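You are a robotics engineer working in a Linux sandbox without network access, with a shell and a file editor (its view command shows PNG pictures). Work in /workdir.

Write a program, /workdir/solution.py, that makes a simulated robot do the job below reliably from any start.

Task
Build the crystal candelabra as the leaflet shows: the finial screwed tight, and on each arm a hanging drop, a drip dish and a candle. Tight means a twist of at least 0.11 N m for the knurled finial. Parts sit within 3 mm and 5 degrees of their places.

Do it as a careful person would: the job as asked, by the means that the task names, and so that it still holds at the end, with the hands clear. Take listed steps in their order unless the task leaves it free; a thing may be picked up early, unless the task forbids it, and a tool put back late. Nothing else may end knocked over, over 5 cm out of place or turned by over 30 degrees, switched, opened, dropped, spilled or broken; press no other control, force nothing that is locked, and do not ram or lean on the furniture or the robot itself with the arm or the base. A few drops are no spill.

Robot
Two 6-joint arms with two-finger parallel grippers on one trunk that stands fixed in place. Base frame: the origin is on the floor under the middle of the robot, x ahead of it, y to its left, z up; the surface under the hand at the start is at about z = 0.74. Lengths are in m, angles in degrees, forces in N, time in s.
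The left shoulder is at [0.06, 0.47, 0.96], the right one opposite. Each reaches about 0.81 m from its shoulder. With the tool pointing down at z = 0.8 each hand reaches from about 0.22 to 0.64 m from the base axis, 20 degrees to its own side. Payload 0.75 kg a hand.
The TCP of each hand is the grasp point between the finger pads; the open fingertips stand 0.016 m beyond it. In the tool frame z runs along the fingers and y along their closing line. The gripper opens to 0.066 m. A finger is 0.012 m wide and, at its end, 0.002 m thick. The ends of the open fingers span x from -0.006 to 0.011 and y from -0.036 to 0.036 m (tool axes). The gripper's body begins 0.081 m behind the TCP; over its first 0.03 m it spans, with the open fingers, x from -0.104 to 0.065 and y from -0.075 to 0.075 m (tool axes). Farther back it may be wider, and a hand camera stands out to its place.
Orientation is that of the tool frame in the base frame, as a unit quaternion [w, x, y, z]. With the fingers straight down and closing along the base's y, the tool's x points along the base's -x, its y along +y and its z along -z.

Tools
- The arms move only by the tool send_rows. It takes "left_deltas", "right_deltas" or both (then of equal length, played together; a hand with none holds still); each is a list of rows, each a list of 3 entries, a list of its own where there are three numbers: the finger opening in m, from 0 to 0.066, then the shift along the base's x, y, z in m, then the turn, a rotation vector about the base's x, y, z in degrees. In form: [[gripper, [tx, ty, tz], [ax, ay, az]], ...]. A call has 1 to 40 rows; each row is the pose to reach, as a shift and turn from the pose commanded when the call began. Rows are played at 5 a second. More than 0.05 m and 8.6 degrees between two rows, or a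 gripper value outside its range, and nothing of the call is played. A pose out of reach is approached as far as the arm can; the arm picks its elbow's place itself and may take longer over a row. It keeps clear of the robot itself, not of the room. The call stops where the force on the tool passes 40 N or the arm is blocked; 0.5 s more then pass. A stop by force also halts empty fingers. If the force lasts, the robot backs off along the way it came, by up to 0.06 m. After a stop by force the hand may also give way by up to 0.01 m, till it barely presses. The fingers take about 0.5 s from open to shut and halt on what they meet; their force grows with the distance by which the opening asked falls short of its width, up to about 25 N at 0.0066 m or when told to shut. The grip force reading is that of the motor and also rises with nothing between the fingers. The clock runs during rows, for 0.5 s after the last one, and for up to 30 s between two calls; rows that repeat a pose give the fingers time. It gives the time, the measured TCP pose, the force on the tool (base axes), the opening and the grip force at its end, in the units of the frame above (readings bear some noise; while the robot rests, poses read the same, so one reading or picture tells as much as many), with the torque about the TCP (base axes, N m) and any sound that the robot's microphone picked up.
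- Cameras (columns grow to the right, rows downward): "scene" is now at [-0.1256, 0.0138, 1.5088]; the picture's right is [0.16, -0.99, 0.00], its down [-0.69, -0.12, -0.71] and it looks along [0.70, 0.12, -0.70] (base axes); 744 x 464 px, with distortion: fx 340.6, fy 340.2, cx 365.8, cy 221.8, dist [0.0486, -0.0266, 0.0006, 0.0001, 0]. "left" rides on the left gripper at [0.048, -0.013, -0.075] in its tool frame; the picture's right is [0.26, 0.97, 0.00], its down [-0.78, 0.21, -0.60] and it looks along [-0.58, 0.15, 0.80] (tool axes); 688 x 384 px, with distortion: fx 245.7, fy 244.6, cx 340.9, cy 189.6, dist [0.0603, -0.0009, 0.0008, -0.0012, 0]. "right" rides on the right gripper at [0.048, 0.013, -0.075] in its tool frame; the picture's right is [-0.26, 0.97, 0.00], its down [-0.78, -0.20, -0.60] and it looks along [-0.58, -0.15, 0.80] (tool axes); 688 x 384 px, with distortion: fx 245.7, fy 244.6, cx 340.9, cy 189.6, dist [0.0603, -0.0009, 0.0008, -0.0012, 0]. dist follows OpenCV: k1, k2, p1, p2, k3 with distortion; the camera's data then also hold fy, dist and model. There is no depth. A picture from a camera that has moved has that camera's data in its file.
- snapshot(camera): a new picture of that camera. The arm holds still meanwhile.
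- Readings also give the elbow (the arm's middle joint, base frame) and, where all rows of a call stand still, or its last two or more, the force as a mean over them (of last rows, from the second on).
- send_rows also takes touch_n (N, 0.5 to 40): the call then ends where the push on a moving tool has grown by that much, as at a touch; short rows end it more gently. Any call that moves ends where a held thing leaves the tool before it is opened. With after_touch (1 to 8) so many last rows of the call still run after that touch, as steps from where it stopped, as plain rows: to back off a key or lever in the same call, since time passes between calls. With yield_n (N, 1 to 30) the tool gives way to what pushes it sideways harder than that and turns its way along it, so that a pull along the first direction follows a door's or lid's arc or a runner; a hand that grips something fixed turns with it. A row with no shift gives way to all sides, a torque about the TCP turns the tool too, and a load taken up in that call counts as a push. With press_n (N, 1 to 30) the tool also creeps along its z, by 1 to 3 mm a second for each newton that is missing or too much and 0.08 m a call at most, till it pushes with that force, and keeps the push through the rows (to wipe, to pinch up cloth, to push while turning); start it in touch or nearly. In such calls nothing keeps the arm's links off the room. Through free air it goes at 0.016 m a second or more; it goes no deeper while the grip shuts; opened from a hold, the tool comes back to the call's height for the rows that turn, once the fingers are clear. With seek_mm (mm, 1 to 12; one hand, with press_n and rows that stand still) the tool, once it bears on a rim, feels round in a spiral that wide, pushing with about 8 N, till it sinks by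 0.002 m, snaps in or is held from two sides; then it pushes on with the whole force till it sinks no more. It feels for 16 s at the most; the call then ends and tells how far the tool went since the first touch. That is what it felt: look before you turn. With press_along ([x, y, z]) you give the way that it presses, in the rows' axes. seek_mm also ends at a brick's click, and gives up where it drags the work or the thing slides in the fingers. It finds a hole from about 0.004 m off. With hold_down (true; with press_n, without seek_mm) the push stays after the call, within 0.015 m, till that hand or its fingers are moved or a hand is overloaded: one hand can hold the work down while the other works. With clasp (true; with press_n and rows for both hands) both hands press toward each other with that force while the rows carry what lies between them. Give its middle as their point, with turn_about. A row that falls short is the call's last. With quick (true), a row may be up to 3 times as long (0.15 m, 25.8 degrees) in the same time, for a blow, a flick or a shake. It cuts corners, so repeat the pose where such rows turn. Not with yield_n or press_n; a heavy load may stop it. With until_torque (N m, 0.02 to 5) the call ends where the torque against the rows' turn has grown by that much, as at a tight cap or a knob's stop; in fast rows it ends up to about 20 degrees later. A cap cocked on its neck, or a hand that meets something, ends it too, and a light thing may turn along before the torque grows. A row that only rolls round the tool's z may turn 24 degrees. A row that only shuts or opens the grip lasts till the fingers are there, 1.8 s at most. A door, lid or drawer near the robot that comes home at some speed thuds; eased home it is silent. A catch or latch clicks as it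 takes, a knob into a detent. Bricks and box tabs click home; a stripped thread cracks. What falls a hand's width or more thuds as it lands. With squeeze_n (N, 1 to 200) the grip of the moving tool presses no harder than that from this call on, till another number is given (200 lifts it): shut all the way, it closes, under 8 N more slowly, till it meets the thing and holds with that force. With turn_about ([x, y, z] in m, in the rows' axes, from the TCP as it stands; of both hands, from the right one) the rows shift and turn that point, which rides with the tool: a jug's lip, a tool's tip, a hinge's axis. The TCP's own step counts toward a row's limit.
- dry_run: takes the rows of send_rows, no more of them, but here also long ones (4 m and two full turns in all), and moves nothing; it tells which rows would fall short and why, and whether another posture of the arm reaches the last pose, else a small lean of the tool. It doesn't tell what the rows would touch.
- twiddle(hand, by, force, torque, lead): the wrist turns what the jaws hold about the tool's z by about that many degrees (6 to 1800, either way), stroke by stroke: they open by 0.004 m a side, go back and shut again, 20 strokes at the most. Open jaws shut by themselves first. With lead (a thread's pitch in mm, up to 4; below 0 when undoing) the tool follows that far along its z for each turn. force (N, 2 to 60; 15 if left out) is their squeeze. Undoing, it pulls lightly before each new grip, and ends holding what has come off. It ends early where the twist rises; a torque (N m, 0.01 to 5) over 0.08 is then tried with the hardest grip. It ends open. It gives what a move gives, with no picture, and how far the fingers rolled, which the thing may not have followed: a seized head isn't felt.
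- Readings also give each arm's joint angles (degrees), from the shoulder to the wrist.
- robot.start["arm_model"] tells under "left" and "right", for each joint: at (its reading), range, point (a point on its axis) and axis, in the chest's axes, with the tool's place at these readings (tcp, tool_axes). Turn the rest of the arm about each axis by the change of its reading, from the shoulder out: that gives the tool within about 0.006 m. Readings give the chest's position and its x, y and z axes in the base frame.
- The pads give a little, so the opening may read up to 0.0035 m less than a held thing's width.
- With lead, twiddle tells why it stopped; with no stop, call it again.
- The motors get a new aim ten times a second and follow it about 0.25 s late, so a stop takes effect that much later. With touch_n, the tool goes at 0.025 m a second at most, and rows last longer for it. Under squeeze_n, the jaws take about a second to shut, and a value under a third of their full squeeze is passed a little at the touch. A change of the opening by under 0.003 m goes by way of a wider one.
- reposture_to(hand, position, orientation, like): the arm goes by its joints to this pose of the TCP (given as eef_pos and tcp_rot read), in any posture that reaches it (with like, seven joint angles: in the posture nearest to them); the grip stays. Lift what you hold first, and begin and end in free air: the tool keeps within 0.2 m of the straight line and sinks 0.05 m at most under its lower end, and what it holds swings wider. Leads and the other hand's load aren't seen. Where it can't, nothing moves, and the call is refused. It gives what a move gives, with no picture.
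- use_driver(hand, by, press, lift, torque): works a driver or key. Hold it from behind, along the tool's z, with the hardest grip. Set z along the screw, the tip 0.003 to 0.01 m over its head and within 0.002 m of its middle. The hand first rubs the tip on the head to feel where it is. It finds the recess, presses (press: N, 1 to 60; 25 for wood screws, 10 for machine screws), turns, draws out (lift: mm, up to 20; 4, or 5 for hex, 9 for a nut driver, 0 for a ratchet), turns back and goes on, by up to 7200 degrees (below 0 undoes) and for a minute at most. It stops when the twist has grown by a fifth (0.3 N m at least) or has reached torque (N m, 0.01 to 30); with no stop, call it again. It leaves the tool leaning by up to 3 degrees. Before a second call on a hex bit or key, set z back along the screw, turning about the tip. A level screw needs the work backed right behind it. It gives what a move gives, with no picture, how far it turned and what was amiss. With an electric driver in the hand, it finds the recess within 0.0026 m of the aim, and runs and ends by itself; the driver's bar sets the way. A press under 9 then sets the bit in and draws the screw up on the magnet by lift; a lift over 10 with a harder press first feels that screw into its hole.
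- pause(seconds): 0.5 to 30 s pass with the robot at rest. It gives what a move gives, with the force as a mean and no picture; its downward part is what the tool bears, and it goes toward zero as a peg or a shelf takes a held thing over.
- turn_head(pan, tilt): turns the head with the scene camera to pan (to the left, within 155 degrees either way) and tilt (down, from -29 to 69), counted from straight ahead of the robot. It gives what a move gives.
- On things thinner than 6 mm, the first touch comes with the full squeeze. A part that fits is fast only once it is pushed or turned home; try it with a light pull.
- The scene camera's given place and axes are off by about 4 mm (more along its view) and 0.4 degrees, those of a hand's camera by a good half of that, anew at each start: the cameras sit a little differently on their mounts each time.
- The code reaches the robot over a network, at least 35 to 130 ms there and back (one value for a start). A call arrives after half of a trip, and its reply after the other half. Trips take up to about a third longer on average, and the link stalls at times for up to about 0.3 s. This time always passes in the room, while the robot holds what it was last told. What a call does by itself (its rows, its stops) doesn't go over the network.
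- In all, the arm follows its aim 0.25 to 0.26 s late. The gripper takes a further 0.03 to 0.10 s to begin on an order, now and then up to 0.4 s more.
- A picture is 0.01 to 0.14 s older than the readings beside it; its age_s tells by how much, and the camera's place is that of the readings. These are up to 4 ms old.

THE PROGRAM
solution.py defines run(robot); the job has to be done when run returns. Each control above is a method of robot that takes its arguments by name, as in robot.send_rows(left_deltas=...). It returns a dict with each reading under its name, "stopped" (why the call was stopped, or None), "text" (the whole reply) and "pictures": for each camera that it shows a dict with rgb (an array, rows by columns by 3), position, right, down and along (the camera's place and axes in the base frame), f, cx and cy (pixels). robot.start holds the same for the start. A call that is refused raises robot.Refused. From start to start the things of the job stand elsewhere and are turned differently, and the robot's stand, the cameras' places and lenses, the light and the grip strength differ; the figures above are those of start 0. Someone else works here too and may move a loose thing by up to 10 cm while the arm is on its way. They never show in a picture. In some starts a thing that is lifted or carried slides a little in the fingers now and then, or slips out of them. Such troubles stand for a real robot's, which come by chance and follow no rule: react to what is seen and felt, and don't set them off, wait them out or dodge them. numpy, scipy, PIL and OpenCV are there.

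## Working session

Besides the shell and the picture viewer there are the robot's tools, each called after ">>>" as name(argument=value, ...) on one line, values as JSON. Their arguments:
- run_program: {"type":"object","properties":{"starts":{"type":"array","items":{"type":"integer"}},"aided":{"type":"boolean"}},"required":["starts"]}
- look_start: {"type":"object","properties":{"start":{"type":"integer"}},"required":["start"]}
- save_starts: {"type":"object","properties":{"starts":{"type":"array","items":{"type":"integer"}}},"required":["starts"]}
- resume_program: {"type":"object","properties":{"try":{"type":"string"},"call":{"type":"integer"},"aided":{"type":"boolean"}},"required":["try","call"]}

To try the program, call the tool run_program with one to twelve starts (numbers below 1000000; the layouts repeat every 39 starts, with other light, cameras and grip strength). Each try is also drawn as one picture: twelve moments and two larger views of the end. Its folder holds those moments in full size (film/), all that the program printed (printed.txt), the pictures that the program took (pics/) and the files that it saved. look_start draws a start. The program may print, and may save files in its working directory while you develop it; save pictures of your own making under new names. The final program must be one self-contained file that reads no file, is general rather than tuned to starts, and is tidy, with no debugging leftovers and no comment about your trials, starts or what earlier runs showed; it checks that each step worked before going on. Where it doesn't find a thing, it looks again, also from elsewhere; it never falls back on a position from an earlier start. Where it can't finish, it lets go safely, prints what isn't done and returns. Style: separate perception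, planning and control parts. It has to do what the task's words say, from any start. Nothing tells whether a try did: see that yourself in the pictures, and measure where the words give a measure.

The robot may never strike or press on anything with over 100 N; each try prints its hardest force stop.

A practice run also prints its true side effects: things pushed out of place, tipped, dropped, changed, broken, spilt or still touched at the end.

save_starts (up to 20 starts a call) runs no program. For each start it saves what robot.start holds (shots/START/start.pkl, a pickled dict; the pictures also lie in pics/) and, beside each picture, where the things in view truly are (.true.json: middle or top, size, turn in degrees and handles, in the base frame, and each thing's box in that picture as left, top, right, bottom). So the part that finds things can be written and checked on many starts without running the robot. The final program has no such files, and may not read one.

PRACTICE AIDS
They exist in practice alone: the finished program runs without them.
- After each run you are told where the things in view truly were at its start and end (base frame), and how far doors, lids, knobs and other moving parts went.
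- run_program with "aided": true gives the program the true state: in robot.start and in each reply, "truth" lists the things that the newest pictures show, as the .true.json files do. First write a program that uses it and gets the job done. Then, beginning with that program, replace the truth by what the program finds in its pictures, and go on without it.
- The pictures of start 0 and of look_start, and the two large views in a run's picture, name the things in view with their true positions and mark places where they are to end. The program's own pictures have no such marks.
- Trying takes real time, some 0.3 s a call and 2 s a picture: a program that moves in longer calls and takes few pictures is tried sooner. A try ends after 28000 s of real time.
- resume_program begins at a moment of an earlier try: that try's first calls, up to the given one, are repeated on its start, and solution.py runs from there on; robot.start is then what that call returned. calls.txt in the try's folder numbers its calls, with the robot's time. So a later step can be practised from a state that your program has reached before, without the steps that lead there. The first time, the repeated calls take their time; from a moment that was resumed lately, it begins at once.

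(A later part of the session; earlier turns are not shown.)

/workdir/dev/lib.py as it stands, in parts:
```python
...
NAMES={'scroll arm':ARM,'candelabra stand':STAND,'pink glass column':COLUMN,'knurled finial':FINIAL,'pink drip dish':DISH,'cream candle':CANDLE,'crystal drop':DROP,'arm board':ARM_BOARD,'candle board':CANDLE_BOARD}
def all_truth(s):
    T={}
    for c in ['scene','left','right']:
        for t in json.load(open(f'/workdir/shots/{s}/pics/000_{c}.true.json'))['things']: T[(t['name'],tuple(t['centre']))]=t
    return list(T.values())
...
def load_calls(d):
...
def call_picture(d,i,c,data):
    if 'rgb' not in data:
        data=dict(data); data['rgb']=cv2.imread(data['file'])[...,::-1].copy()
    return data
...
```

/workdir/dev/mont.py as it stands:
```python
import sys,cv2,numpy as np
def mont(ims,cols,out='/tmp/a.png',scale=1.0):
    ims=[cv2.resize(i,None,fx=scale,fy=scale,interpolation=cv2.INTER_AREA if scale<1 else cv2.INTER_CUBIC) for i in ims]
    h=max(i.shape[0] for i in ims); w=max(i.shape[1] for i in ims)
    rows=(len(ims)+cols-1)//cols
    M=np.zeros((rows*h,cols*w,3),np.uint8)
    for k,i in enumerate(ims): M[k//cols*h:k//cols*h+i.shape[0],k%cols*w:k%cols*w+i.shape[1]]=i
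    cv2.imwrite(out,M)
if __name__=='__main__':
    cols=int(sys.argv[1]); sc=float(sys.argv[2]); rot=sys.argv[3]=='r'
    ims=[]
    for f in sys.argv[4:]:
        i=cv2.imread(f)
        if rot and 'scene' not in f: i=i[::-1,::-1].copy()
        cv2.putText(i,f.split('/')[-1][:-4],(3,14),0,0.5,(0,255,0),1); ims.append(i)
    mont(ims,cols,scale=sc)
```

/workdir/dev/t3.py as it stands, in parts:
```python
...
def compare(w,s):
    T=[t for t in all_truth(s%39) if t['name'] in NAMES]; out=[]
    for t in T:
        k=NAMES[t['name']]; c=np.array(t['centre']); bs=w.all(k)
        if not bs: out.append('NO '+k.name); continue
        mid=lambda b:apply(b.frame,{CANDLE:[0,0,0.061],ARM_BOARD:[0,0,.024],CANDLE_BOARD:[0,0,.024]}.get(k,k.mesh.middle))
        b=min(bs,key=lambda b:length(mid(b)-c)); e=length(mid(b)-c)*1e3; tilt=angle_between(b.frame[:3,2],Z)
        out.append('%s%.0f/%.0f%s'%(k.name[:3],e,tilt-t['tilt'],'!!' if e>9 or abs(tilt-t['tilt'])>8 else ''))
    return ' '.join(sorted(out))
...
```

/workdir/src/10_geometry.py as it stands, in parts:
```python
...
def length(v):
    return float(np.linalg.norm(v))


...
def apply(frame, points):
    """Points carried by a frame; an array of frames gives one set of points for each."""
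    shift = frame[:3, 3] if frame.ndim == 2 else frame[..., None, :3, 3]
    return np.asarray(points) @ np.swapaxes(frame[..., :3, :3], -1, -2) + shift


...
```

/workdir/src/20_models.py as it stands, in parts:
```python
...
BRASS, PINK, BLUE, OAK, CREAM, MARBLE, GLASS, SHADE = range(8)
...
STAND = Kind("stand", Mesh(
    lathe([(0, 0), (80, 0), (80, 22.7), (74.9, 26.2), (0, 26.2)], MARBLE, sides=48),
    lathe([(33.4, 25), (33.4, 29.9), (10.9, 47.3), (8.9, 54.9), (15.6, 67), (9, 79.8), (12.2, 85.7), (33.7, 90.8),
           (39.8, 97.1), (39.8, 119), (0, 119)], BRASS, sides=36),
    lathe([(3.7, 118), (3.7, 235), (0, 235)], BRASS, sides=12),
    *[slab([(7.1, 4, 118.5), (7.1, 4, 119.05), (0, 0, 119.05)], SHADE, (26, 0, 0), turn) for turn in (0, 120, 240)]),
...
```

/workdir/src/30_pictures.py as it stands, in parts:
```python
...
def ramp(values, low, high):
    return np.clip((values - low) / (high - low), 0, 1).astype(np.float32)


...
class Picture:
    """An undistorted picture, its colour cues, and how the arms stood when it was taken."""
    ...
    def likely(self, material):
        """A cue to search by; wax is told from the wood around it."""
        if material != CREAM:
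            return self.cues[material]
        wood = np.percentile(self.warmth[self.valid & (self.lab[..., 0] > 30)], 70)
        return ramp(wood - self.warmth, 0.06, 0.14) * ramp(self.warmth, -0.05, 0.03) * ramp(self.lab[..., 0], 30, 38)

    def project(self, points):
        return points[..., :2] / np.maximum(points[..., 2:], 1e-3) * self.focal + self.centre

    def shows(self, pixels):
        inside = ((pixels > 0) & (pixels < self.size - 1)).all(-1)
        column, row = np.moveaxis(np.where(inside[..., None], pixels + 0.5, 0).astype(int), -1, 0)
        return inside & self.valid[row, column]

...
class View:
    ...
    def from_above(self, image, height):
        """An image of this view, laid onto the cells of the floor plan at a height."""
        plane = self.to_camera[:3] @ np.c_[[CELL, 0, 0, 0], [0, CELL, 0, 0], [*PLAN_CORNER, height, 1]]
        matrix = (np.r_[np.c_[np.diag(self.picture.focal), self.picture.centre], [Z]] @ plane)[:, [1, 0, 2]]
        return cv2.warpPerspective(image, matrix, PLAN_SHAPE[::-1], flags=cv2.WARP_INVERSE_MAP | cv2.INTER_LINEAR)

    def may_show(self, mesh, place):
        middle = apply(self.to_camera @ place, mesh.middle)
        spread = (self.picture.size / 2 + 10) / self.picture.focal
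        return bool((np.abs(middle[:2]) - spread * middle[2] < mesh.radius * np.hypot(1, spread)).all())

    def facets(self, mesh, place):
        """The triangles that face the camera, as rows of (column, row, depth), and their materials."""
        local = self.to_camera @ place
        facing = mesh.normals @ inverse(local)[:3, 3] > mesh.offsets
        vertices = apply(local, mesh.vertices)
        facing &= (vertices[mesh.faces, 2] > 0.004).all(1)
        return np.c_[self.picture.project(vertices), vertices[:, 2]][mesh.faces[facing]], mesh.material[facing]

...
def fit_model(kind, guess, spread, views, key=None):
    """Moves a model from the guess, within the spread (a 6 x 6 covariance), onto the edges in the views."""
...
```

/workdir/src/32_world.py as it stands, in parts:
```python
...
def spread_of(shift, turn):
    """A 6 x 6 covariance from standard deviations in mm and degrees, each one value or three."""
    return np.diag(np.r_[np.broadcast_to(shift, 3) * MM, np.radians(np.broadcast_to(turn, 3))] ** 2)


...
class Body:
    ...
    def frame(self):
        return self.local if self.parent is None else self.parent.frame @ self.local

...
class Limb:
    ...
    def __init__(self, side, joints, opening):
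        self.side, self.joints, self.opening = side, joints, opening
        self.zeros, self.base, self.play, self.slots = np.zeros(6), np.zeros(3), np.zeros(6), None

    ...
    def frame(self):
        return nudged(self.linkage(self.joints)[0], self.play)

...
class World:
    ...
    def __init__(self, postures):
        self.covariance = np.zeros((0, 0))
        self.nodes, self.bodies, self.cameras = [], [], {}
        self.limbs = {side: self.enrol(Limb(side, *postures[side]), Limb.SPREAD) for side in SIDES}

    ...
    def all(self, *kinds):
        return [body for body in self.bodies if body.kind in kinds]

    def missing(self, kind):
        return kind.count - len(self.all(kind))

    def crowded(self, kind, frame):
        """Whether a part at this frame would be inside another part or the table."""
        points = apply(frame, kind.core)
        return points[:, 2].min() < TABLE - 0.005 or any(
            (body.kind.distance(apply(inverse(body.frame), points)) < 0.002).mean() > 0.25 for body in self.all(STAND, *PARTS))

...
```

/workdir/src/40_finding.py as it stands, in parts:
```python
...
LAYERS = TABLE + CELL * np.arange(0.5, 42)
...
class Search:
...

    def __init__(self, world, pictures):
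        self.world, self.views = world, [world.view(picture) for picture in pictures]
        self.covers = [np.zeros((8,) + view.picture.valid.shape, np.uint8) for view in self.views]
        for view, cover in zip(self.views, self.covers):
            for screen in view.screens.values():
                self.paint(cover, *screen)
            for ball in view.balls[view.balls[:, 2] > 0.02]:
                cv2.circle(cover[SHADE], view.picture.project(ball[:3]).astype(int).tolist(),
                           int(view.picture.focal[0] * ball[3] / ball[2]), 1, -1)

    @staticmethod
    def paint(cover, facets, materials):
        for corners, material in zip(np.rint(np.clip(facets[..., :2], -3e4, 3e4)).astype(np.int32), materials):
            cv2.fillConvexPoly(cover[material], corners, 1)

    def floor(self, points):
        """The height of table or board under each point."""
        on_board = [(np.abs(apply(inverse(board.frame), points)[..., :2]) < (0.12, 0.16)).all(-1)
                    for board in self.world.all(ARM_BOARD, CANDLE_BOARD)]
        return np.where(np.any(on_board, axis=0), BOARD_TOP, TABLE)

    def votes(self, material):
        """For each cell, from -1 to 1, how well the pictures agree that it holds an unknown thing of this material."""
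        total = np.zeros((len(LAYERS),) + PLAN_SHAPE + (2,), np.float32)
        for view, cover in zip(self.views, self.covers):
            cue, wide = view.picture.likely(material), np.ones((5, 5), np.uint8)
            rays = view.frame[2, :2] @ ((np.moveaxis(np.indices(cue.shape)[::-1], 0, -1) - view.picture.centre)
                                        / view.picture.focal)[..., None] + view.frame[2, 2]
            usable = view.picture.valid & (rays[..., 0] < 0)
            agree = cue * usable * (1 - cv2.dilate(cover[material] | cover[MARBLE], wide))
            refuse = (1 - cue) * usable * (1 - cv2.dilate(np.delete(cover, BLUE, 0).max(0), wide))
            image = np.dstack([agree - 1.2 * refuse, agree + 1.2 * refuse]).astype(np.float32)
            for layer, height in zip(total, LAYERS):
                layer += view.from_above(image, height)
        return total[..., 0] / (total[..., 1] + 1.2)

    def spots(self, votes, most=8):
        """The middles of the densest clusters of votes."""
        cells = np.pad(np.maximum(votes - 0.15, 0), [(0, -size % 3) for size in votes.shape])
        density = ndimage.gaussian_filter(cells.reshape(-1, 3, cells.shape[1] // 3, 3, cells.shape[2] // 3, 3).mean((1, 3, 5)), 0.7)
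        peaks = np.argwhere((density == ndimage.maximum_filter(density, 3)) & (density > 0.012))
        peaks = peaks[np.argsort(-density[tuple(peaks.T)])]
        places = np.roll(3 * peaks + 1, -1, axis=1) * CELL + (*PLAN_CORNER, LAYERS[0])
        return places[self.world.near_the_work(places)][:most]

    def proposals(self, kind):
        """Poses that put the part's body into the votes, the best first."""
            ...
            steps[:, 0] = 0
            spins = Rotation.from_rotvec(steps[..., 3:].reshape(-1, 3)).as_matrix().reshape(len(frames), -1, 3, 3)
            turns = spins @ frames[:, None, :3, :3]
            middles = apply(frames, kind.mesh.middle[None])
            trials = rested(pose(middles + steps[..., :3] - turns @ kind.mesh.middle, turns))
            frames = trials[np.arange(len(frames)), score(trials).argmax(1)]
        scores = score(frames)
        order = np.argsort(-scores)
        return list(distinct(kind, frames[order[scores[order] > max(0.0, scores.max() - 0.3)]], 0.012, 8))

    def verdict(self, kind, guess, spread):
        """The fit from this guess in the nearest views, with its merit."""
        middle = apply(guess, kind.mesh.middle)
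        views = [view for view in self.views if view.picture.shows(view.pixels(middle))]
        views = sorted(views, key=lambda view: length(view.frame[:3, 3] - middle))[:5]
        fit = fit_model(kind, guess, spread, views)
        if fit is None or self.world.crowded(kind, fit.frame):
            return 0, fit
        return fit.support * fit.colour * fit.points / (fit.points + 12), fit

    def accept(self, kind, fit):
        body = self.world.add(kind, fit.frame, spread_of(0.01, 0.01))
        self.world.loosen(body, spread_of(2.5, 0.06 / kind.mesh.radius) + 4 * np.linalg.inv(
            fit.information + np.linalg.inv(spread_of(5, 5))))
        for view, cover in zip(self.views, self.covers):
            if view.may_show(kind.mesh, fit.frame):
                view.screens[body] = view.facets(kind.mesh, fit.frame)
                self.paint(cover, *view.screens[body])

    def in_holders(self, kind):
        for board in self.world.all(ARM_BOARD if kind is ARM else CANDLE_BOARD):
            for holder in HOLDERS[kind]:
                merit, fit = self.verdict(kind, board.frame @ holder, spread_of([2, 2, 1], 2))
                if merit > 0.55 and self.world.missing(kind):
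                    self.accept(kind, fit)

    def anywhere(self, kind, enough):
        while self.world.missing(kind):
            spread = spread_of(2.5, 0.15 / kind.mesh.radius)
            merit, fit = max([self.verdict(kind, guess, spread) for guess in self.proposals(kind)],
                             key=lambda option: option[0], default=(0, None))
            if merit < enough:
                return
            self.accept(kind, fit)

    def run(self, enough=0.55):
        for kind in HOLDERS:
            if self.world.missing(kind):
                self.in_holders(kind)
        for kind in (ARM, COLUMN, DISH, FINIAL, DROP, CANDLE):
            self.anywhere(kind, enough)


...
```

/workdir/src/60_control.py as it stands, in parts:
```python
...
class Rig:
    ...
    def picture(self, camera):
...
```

View /tmp/a.png

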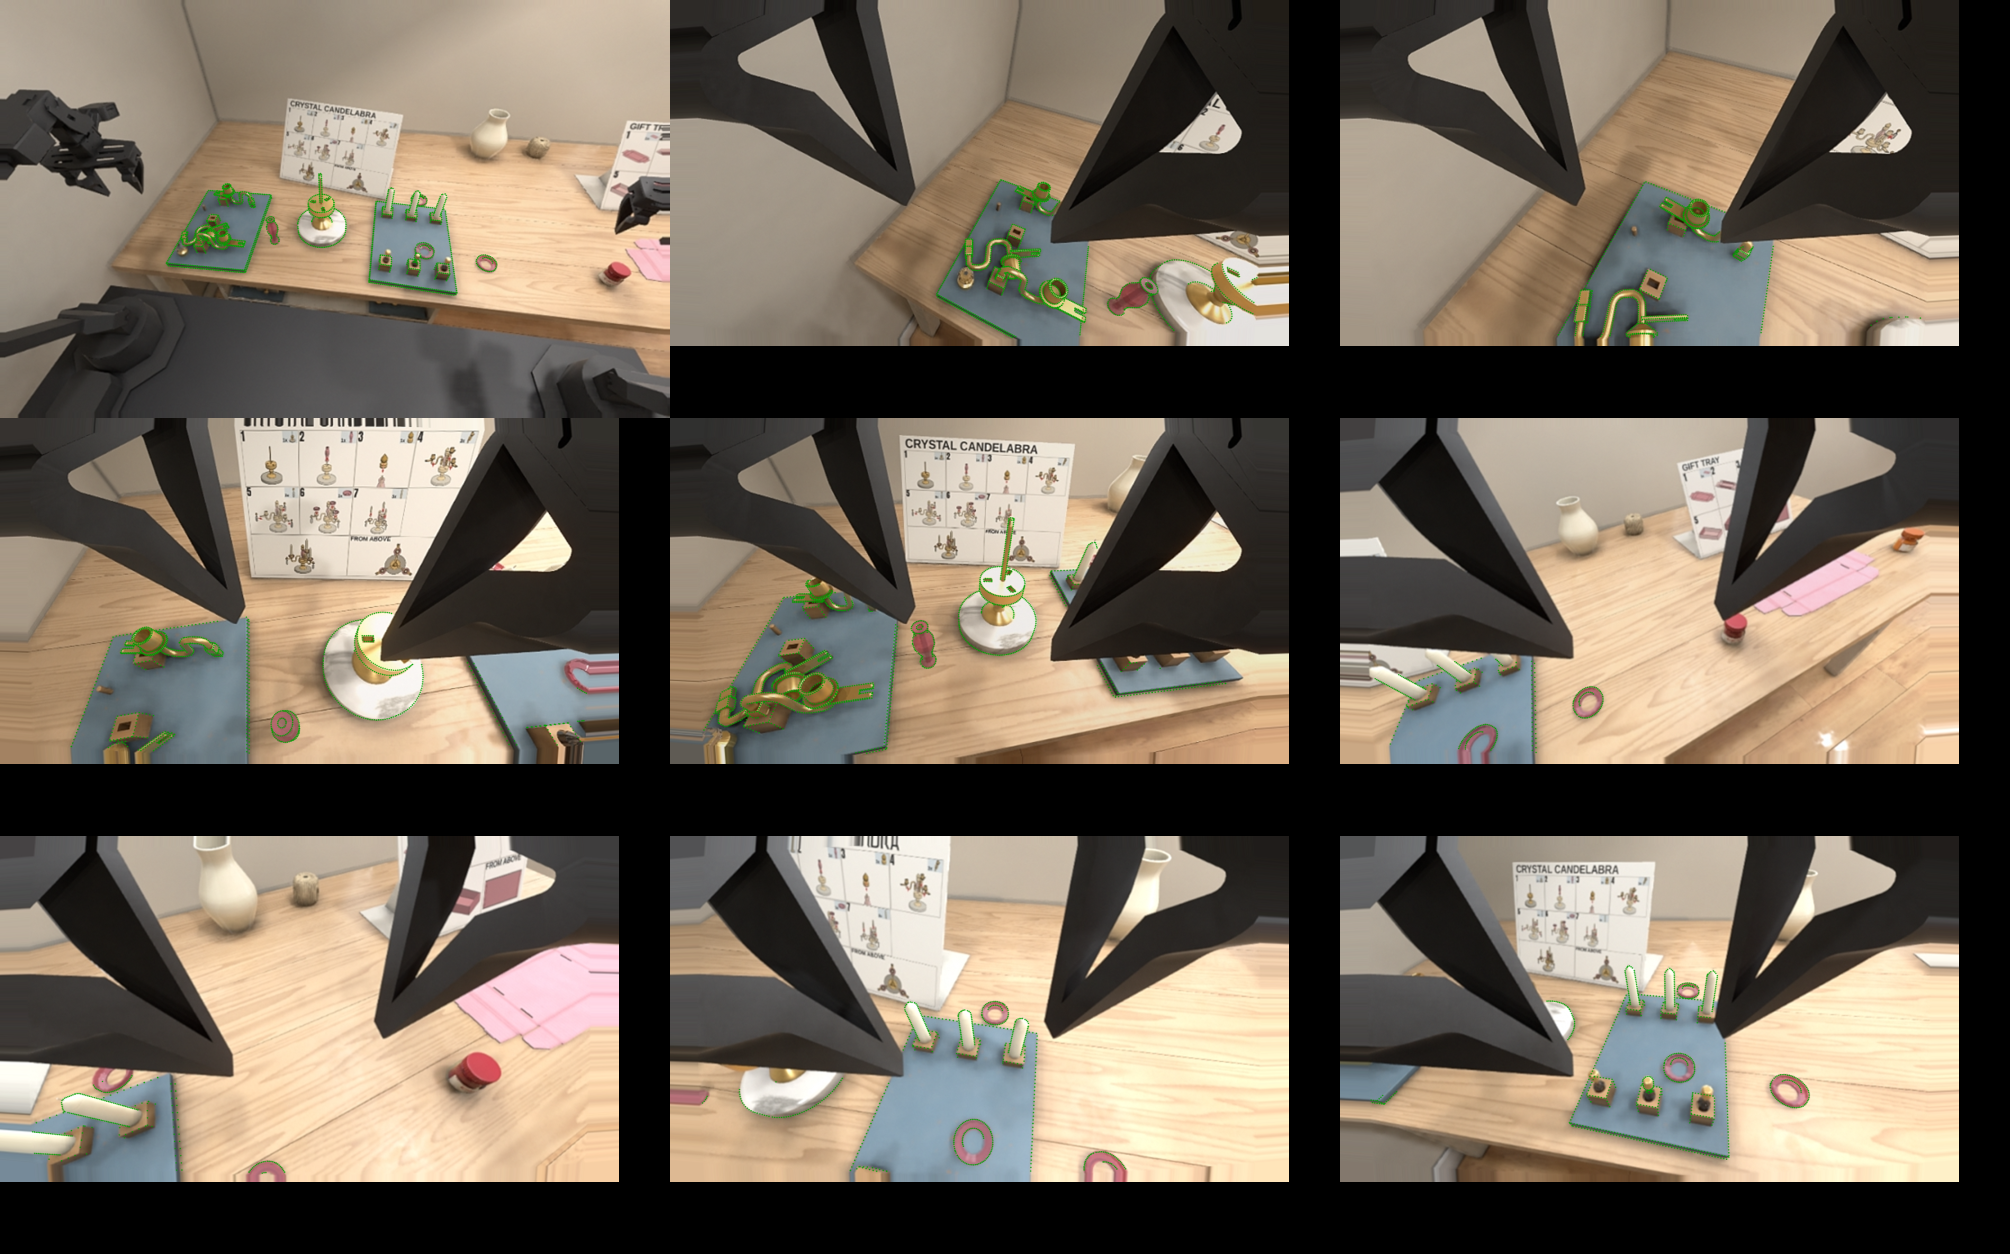

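```bash
cd /workdir; python - <<'E'
p='src/40_finding.py'; s=open(p).read()
a=s.index("    def __init__(self, world, pictures):"); b=s.index("    def floor(self")
s=s[:a]+'''    def __init__(self, world, pictures):
        self.world, self.views = world, [world.view(picture) for picture in pictures]
        self.free = [view.picture.valid.astype(np.uint8) for view in self.views]
        for view, free in zip(self.views, self.free):
            pixels = np.moveaxis(np.indices(free.shape)[::-1], 0, -1)
            free[(pixels - view.picture.centre) / view.picture.focal @ view.frame[2, :2] > -view.frame[2, 2]] = 0
            for screen in view.screens.values():
                self.explain(free, *screen)
            for ball in view.balls[view.balls[:, 2] > 0.02]:
                cv2.circle(free, view.picture.project(ball[:3]).astype(int).tolist(),
                           int(view.picture.focal[0] * ball[3] / ball[2]), 0, -1)

    @staticmethod
    def explain(free, facets, materials):
        """Takes the pixels of a known thing out of the vote; parts may lie on the boards."""
        for corners in np.rint(np.clip(facets[materials != BLUE, :, :2], -3e4, 3e4)).astype(np.int32):
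            cv2.fillConvexPoly(free, corners, 0)

'''+s[b:]
a=s.index("        total = np.zeros((len(LAYERS),)"); b=s.index("    def spots(self")
s=s[:a]+'''        total = np.zeros((len(LAYERS),) + PLAN_SHAPE + (2,), np.float32)
        for view, free in zip(self.views, self.free):
            cue = view.picture.likely(material)
            image = np.dstack([2 * cue - 1, np.ones_like(cue)]) * cv2.erode(free, np.ones((3, 3), np.uint8))[..., None]
            for layer, height in zip(total, LAYERS):
                layer += view.from_above(image, height)
        return total[..., 0] / (total[..., 1] + 1.2)

'''+s[b:]
s=s.replace("order[scores[order] > max(0.0, scores.max() - 0.3)]], 0.012, 8))","order[scores[order] > -0.15]], 0.012, 10))")
a=s.index("    def verdict(self"); b=s.index("    def accept(self")
s=s[:a]+'''    def verdict(self, kind, guess, spread):
        """The fit from this guess in the nearest views, and its merit from 0 to 1."""
        middle = apply(guess, kind.mesh.middle)
        views = [view for view in self.views if view.picture.shows(view.pixels(middle))]
        fit = fit_model(kind, guess, spread, sorted(views, key=lambda view: length(view.frame[:3, 3] - middle))[:5])
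        if fit is None:
            return 0, None
        points = apply(fit.frame, kind.shell)
        afloat = ramp(abs((points[:, 2] - self.floor(points)).min()), 0.003, 0.008)
        return fit.support * fit.colour * fit.points / (fit.points + 5) * (1 - 0.15 * afloat), fit

'''+s[b:]
s=s.replace('''        for view, cover in zip(self.views, self.covers):
            if view.may_show(kind.mesh, fit.frame):
                view.screens[body] = view.facets(kind.mesh, fit.frame)
                self.paint(cover, *view.screens[body])''','''        for view, free in zip(self.views, self.free):
            if view.may_show(kind.mesh, fit.frame):
                view.screens[body] = view.facets(kind.mesh, fit.frame)
                self.explain(free, *view.screens[body])''')
s=s.replace('''                if merit > 0.55 and self.world.missing(kind):''','''                if merit > 0.4 and self.world.missing(kind) and not self.world.crowded(kind, fit.frame):''')
a=s.index("    def anywhere(self"); b=s.index("    def run(self")
s=s[:a]+'''    def anywhere(self, kind, enough):
        """Takes the fits that explain the most edges first, and tries again with what is left."""
        wanted = None
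        while 0 < self.world.missing(kind) != wanted:
            wanted = self.world.missing(kind)
            verdicts = [self.verdict(kind, guess, spread_of(2.5, 0.15 / kind.mesh.radius)) for guess in self.proposals(kind)]
            for _, fit in sorted([((merit - 0.4) * fit.points ** 0.5, fit) for merit, fit in verdicts if merit > enough],
                                 key=lambda verdict: -verdict[0]):
                if self.world.missing(kind) and not self.world.crowded(kind, fit.frame):
                    self.accept(kind, fit)

'''+s[b:]
open(p,'w').write(s)
p='src/32_world.py'; s=open(p).read()
s=s.replace("< 0.002).mean() > 0.25 for body","< 0.002).mean() > 0.15 for body")
open(p,'w').write(s)
E
cd dev; (python t3.py 0 2 4 6 9 13 > /tmp/o1 &  python t3.py 17 20 22 27 33 36 > /tmp/o2; wait); cat /tmp/o1 /tmp/o2
```

```text
0 22.5s arm118/-79!! arm7/0 arm8/0 can4/0 can4/0 can5/1 can5/1 col7/0 dis5/0 dis6/0 dis9/176!! dro162/-0!! dro4/-0 dro82/-0!! fin228/90!! sta5/0 | yaw err 0.5
2 9.5s arm4/0 arm4/0 arm4/1 can2/0 can2/0 can3/0 can3/0 col5/0 dis3/0 dis3/1 dis5/178!! dro1/-0 dro2/-0 dro2/-0 fin6/4 sta2/0 | yaw err 0.1
4 14.0s NO finial arm3/-1 arm4/-0 arm4/0 can3/0 can3/1 can4/0 can4/1 col2/0 dis3/1 dis4/1 dis6/179!! dro2/-0 dro3/-0 dro80/-0!! sta4/0 | yaw err -0.0
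6 15.3s NO finial arm1/-0 arm1/-0 arm1/0 can2/0 can3/0 can3/0 can3/0 col1/0 dis3/1 dis3/2 dis7/175!! dro2/-0 dro2/-0 dro3/-0 sta1/0 | yaw err -0.1
9 25.3s arm4/-2 arm4/0 arm5/0 arm5/0 can4/0 can4/1 can5/1 col5/-0 dis3/1 dis4/0 dis8/177!! dro4/-0 dro4/-0 dro5/-0 fin7/7 sta3/0 | yaw err 0.6
13 10.0s arm3/0 arm4/0 arm4/0 can3/1 can4/0 can4/0 can4/1 col4/0 dis4/1 dis4/2 dis5/1 dro4/-0 dro4/0 dro5/-1 fin5/7 sta4/0 | yaw err -0.5
17 16.9s arm109/-80!! arm7/1 arm8/1 can10/0!! can10/0!! can9/0!! can9/0!! col7/0 dis10/178!! dis11/175!! dis8/1 dro77/-0!! dro9/-0 dro9/-0!! fin150/90!! sta7/0 | yaw err 0.2
20 14.8s arm4/-0 arm4/-2 arm4/1 can1/0 can2/0 can2/0 can2/0 col4/0 dis2/1 dis2/1 dis3/2 dro1/-0 dro1/-0 dro3/0 fin6/-5 sta2/0 | yaw err 0.2
22 11.7s NO finial arm109/-81!! arm2/0 arm2/0 can2/0 can2/1 can2/1 col2/0 dis2/1 dis2/1 dis2/1 dro1/-0 dro1/-1 dro1/-1 sta1/0 | yaw err -0.3
27 13.7s arm3/0 arm3/1 arm86/-95!! can2/0 can2/0 can2/0 can2/0 col3/0 dis0/1 dis1/1 dis1/1 dro1/-0 dro1/-0 dro2/-0 fin204/91!! sta2/0 | yaw err 0.1
33 10.7s arm10/0!! arm10/0!! arm9/0!! can10/0!! can10/0!! can8/0 can9/1 col9/0!! dis11/-1!! dis12/156!! dis12/179!! dro10/-0!! dro10/-1!! dro9/0 fin9/4!! sta10/0!! | yaw err 0.7
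36 21.5s arm3/0 arm3/0 arm3/1 can2/0 can2/0 can2/0 can3/0 col3/0 dis2/0 dis2/1 dis3/179!! dro2/-0 dro2/-1 dro80/-1!! fin5/4 sta1/0 | yaw err -0.1
```

```bash
cd /workdir/dev; python - <<'E'
s=open('t3.py').read()
s=s.replace("    T=[t for t in all_truth(s%39) if t['name'] in NAMES]; out=[]","    T=[t for t in all_truth(s%39) if t['name'] in NAMES]; out=[]; off=(w.all(STAND)[0].frame[:3,3]-[t for t in T if 'stand' in t['name']][0]['centre'])*[1,1,0]")
s=s.replace("c=np.array(t['centre']);","c=np.array(t['centre'])+off;")
s=s.replace("out.append('%s%.0f/%.0f%s'%(k.name[:3],e,tilt-t['tilt'],'!!' if e>9 or abs(tilt-t['tilt'])>8 else ''))","out+=['%s%.0f/%.0f'%(k.name[:3],e,tilt-t['tilt'])]*bool(e>5 or abs(tilt-t['tilt'])>5)")
open('t3.py','w').write(s)
E
python t3.py 17 | grep -v "candle\|column"; cp /tmp/a.png /tmp/b.png;  python t3.py 22 | grep "arm\|fini"
```

```text
   arm [0.34 0.42 0.81] 3 m0.63 s0.86 c0.87 n544
   arm [0.44 0.43 0.81] 1 m0.03 s0.19 c0.18 n607
   arm [0.54 0.44 0.81] 3 m0.61 s0.80 c0.90 n553
   drop [ 0.31 -0.14  0.79] 0 m0.67 s0.95 c0.95 n37
   drop [ 0.31 -0.22  0.79] 0 m0.62 s0.97 c0.85 n39
   drop [ 0.31 -0.3   0.79] 0 m0.39 s0.91 c0.56 n43
   arm [0.45 0.39 0.78] 67 m0.17 s0.42 c0.48 n469
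   arm [0.45 0.39 0.78] 55 m0.13 s0.36 c0.42 n485
   arm [0.45 0.38 0.77] 79 m0.38 s0.75 c0.59 n659
   arm [0.45 0.38 0.77] 67 m0.30 s0.62 c0.57 n641
   arm [0.46 0.39 0.79] 143 m0.08 s0.25 c0.37 n505
   arm [0.46 0.39 0.79] 155 m0.08 s0.27 c0.37 n475
   arm [0.49 0.4  0.77] 37 m0.20 s0.41 c0.60 n412
   arm [0.49 0.39 0.77] 27 m0.19 s0.36 c0.63 n407
   arm [0.46 0.37 0.78] 152 m0.06 s0.20 c0.32 n578
   arm [0.47 0.39 0.79] 119 m0.08 s0.23 c0.39 n483
   dish [ 0.42 -0.25  0.76] 0 m0.66 s0.74 c0.89 n597
   dish [ 0.42 -0.26  0.77] 175 m0.80 s0.86 c1.00 n282
   dish [ 0.33 -0.06  0.75] 0 m0.62 s0.70 c0.90 n441
   dish [0.3  0.18 0.75] 1 m0.63 s0.72 c0.89 n420
   dish [ 0.33 -0.06  0.75] 177 m0.80 s0.87 c1.00 n195
   dish [0.3  0.18 0.75] 174 m0.74 s0.80 c1.00 n190
   finial [0.46 0.4  0.77] 97 m0.39 s0.44 c0.92 n131
   finial [0.48 0.39 0.77] 97 m0.36 s0.45 c0.85 n168
   finial [0.49 0.4  0.77] 104 m0.50 s0.57 c0.92 n152
   finial [0.48 0.4  0.77] 104 m0.38 s0.43 c0.90 n169
   finial [0.47 0.39 0.77] 90 m0.63 s0.84 c0.92 n90
   finial [0.46 0.38 0.77] 90 m0.33 s0.42 c0.83 n90
   finial [0.45 0.39 0.77] 98 m0.44 s0.49 c0.95 n102
   finial [0.47 0.4  0.77] 89 m0.38 s0.46 c0.92 n139
   finial [0.48 0.38 0.77] 98 m0.36 s0.45 c0.91 n163
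   finial [0.48 0.38 0.77] 86 m0.43 s0.51 c0.89 n142
   drop [0.61 0.47 0.76] 89 m0.18 s0.36 c0.56 n50
   drop [0.56 0.47 0.76] 93 m0.21 s0.30 c0.78 n40
   drop [0.46 0.38 0.8 ] 172 m0.16 s0.38 c0.45 n53
   drop [0.46 0.33 0.75] 90 m0.25 s0.45 c0.58 n97
   drop [0.58 0.49 0.76] 91 m0.13 s0.29 c0.49 n69
   drop [0.61 0.49 0.76] 87 m0.54 s0.64 c0.96 n47
   drop [0.44 0.41 0.76] 88 m0.24 s0.38 c0.67 n90
   drop [0.42 0.33 0.75] 89 m0.24 s0.46 c0.54 n122
   drop [ 0.31 -0.3   0.79] 4 m0.47 s0.89 c0.59 n44
17 16.2s arm115/-80 dis6/178 dis7/175 dro78/-0 fin144/90 | yaw err 0.2
   arm [0.34 0.42 0.81] 3 m0.67 s0.90 c0.88 n511
   arm [0.44 0.42 0.81] 3 m0.01 s0.15 c0.10 n542
   arm [0.54 0.41 0.81] 3 m0.61 s0.84 c0.87 n472
   arm [0.33 0.21 0.83] 97 m0.05 s0.17 c0.39 n356
   arm [0.33 0.21 0.87] 155 m0.09 s0.21 c0.54 n364
   arm [0.33 0.21 0.85] 70 m0.08 s0.20 c0.46 n359
   arm [0.34 0.21 0.85] 71 m0.06 s0.17 c0.40 n288
   arm [0.34 0.22 0.82] 76 m0.07 s0.21 c0.43 n164
   arm [0.49 0.36 0.77] 25 m0.19 s0.36 c0.62 n402
   arm [0.5  0.36 0.76] 32 m0.19 s0.39 c0.57 n465
   arm [0.33 0.23 0.87] 70 m0.08 s0.20 c0.45 n315
   arm [0.49 0.36 0.77] 30 m0.14 s0.30 c0.56 n433
   arm [0.49 0.36 0.77] 30 m0.14 s0.33 c0.51 n503
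   finial [0.47 0.37 0.77] 94 m0.37 s0.43 c0.91 n131
   finial [0.46 0.37 0.76] 92 m0.30 s0.37 c0.84 n123
   finial [0.46 0.36 0.77] 95 m0.33 s0.38 c0.92 n92
   finial [0.49 0.38 0.77] 98 m0.35 s0.42 c0.86 n182
   finial [0.48 0.38 0.77] 100 m0.40 s0.48 c0.86 n156
   finial [0.49 0.37 0.77] 90 m0.30 s0.37 c0.83 n185
   finial [0.46 0.35 0.77] 92 m0.46 s0.59 c0.84 n90
   finial [0.48 0.35 0.78] 12 m0.38 s0.50 c0.81 n86
   finial [0.48 0.35 0.77] 79 m0.31 s0.45 c0.77 n126
   finial [0.5  0.36 0.77] 103 m0.44 s0.59 c0.77 n191
22 13.0s NO finial arm109/-81 | yaw err -0.3
```

View /tmp/b.png

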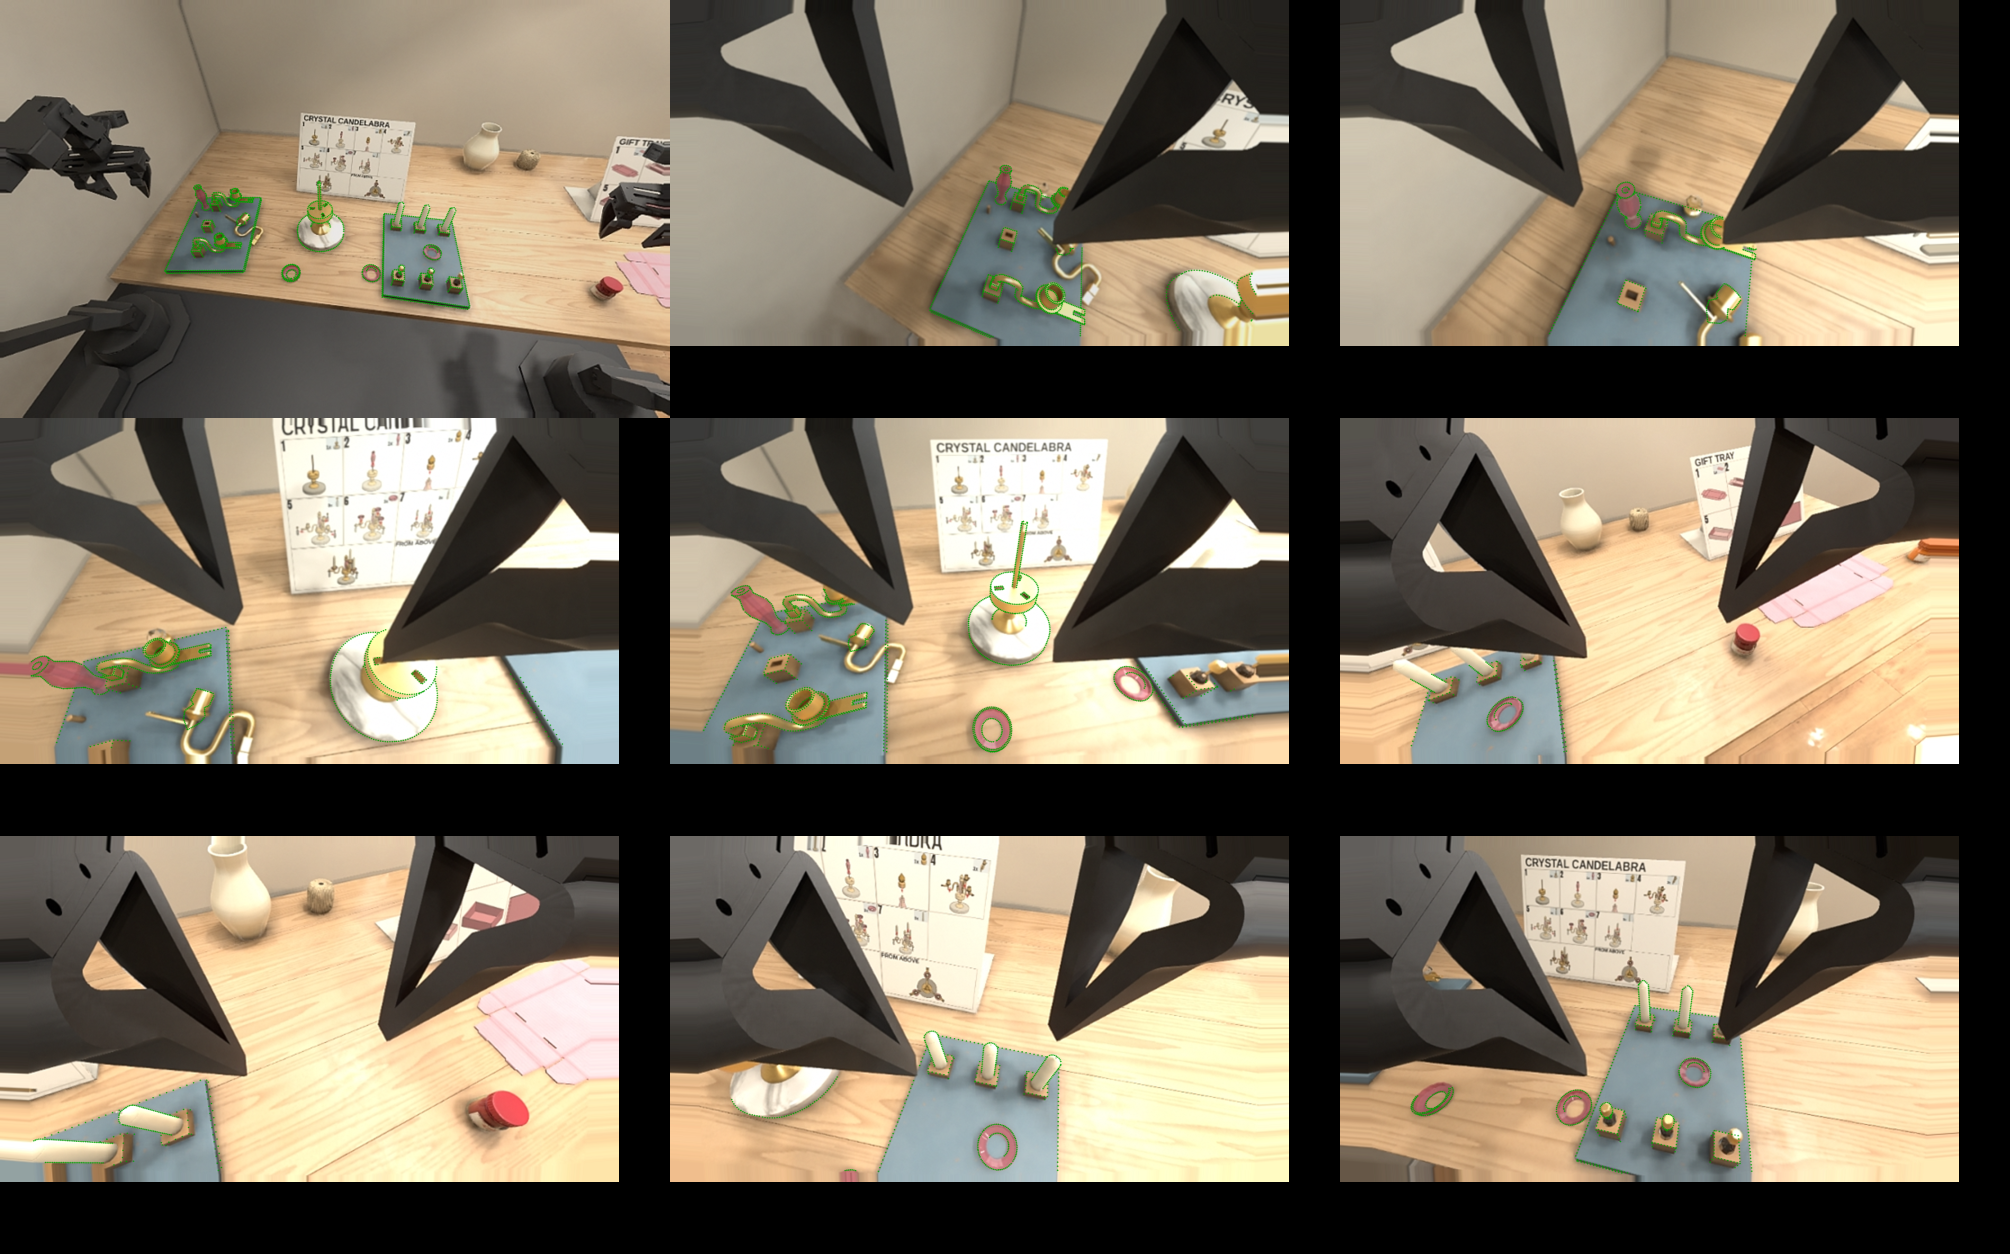

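```bash
cd /workdir/dev; cat > /tmp/d.py <<'E'
import sys; sys.path.insert(0,'/workdir/dev')
from lib import *
ims=[]
for s,ks in [(17,[3,4]),(22,[3,4]),(27,[4]),(0,[1])]:
    C=[c for c in load_calls(f'012_start{s}') if c[0]=='snapshot']
    for k in ks:
        cam=C[k][1]['camera']; p=Picture(cam,call_picture(0,0,0,C[k][2]['pictures'][cam]),None)
        g=lambda a:cv2.cvtColor((a*255).astype(np.uint8),cv2.COLOR_GRAY2BGR)
        ims+=[x[::-1,::-1][120:,:500].copy() for x in (p.rgb[...,::-1],g(p.cues[BRASS]),g(p.likely(CREAM)))]
mont(ims,3,scale=1.1)
E
python /tmp/d.py
```

```text
(no output)
```

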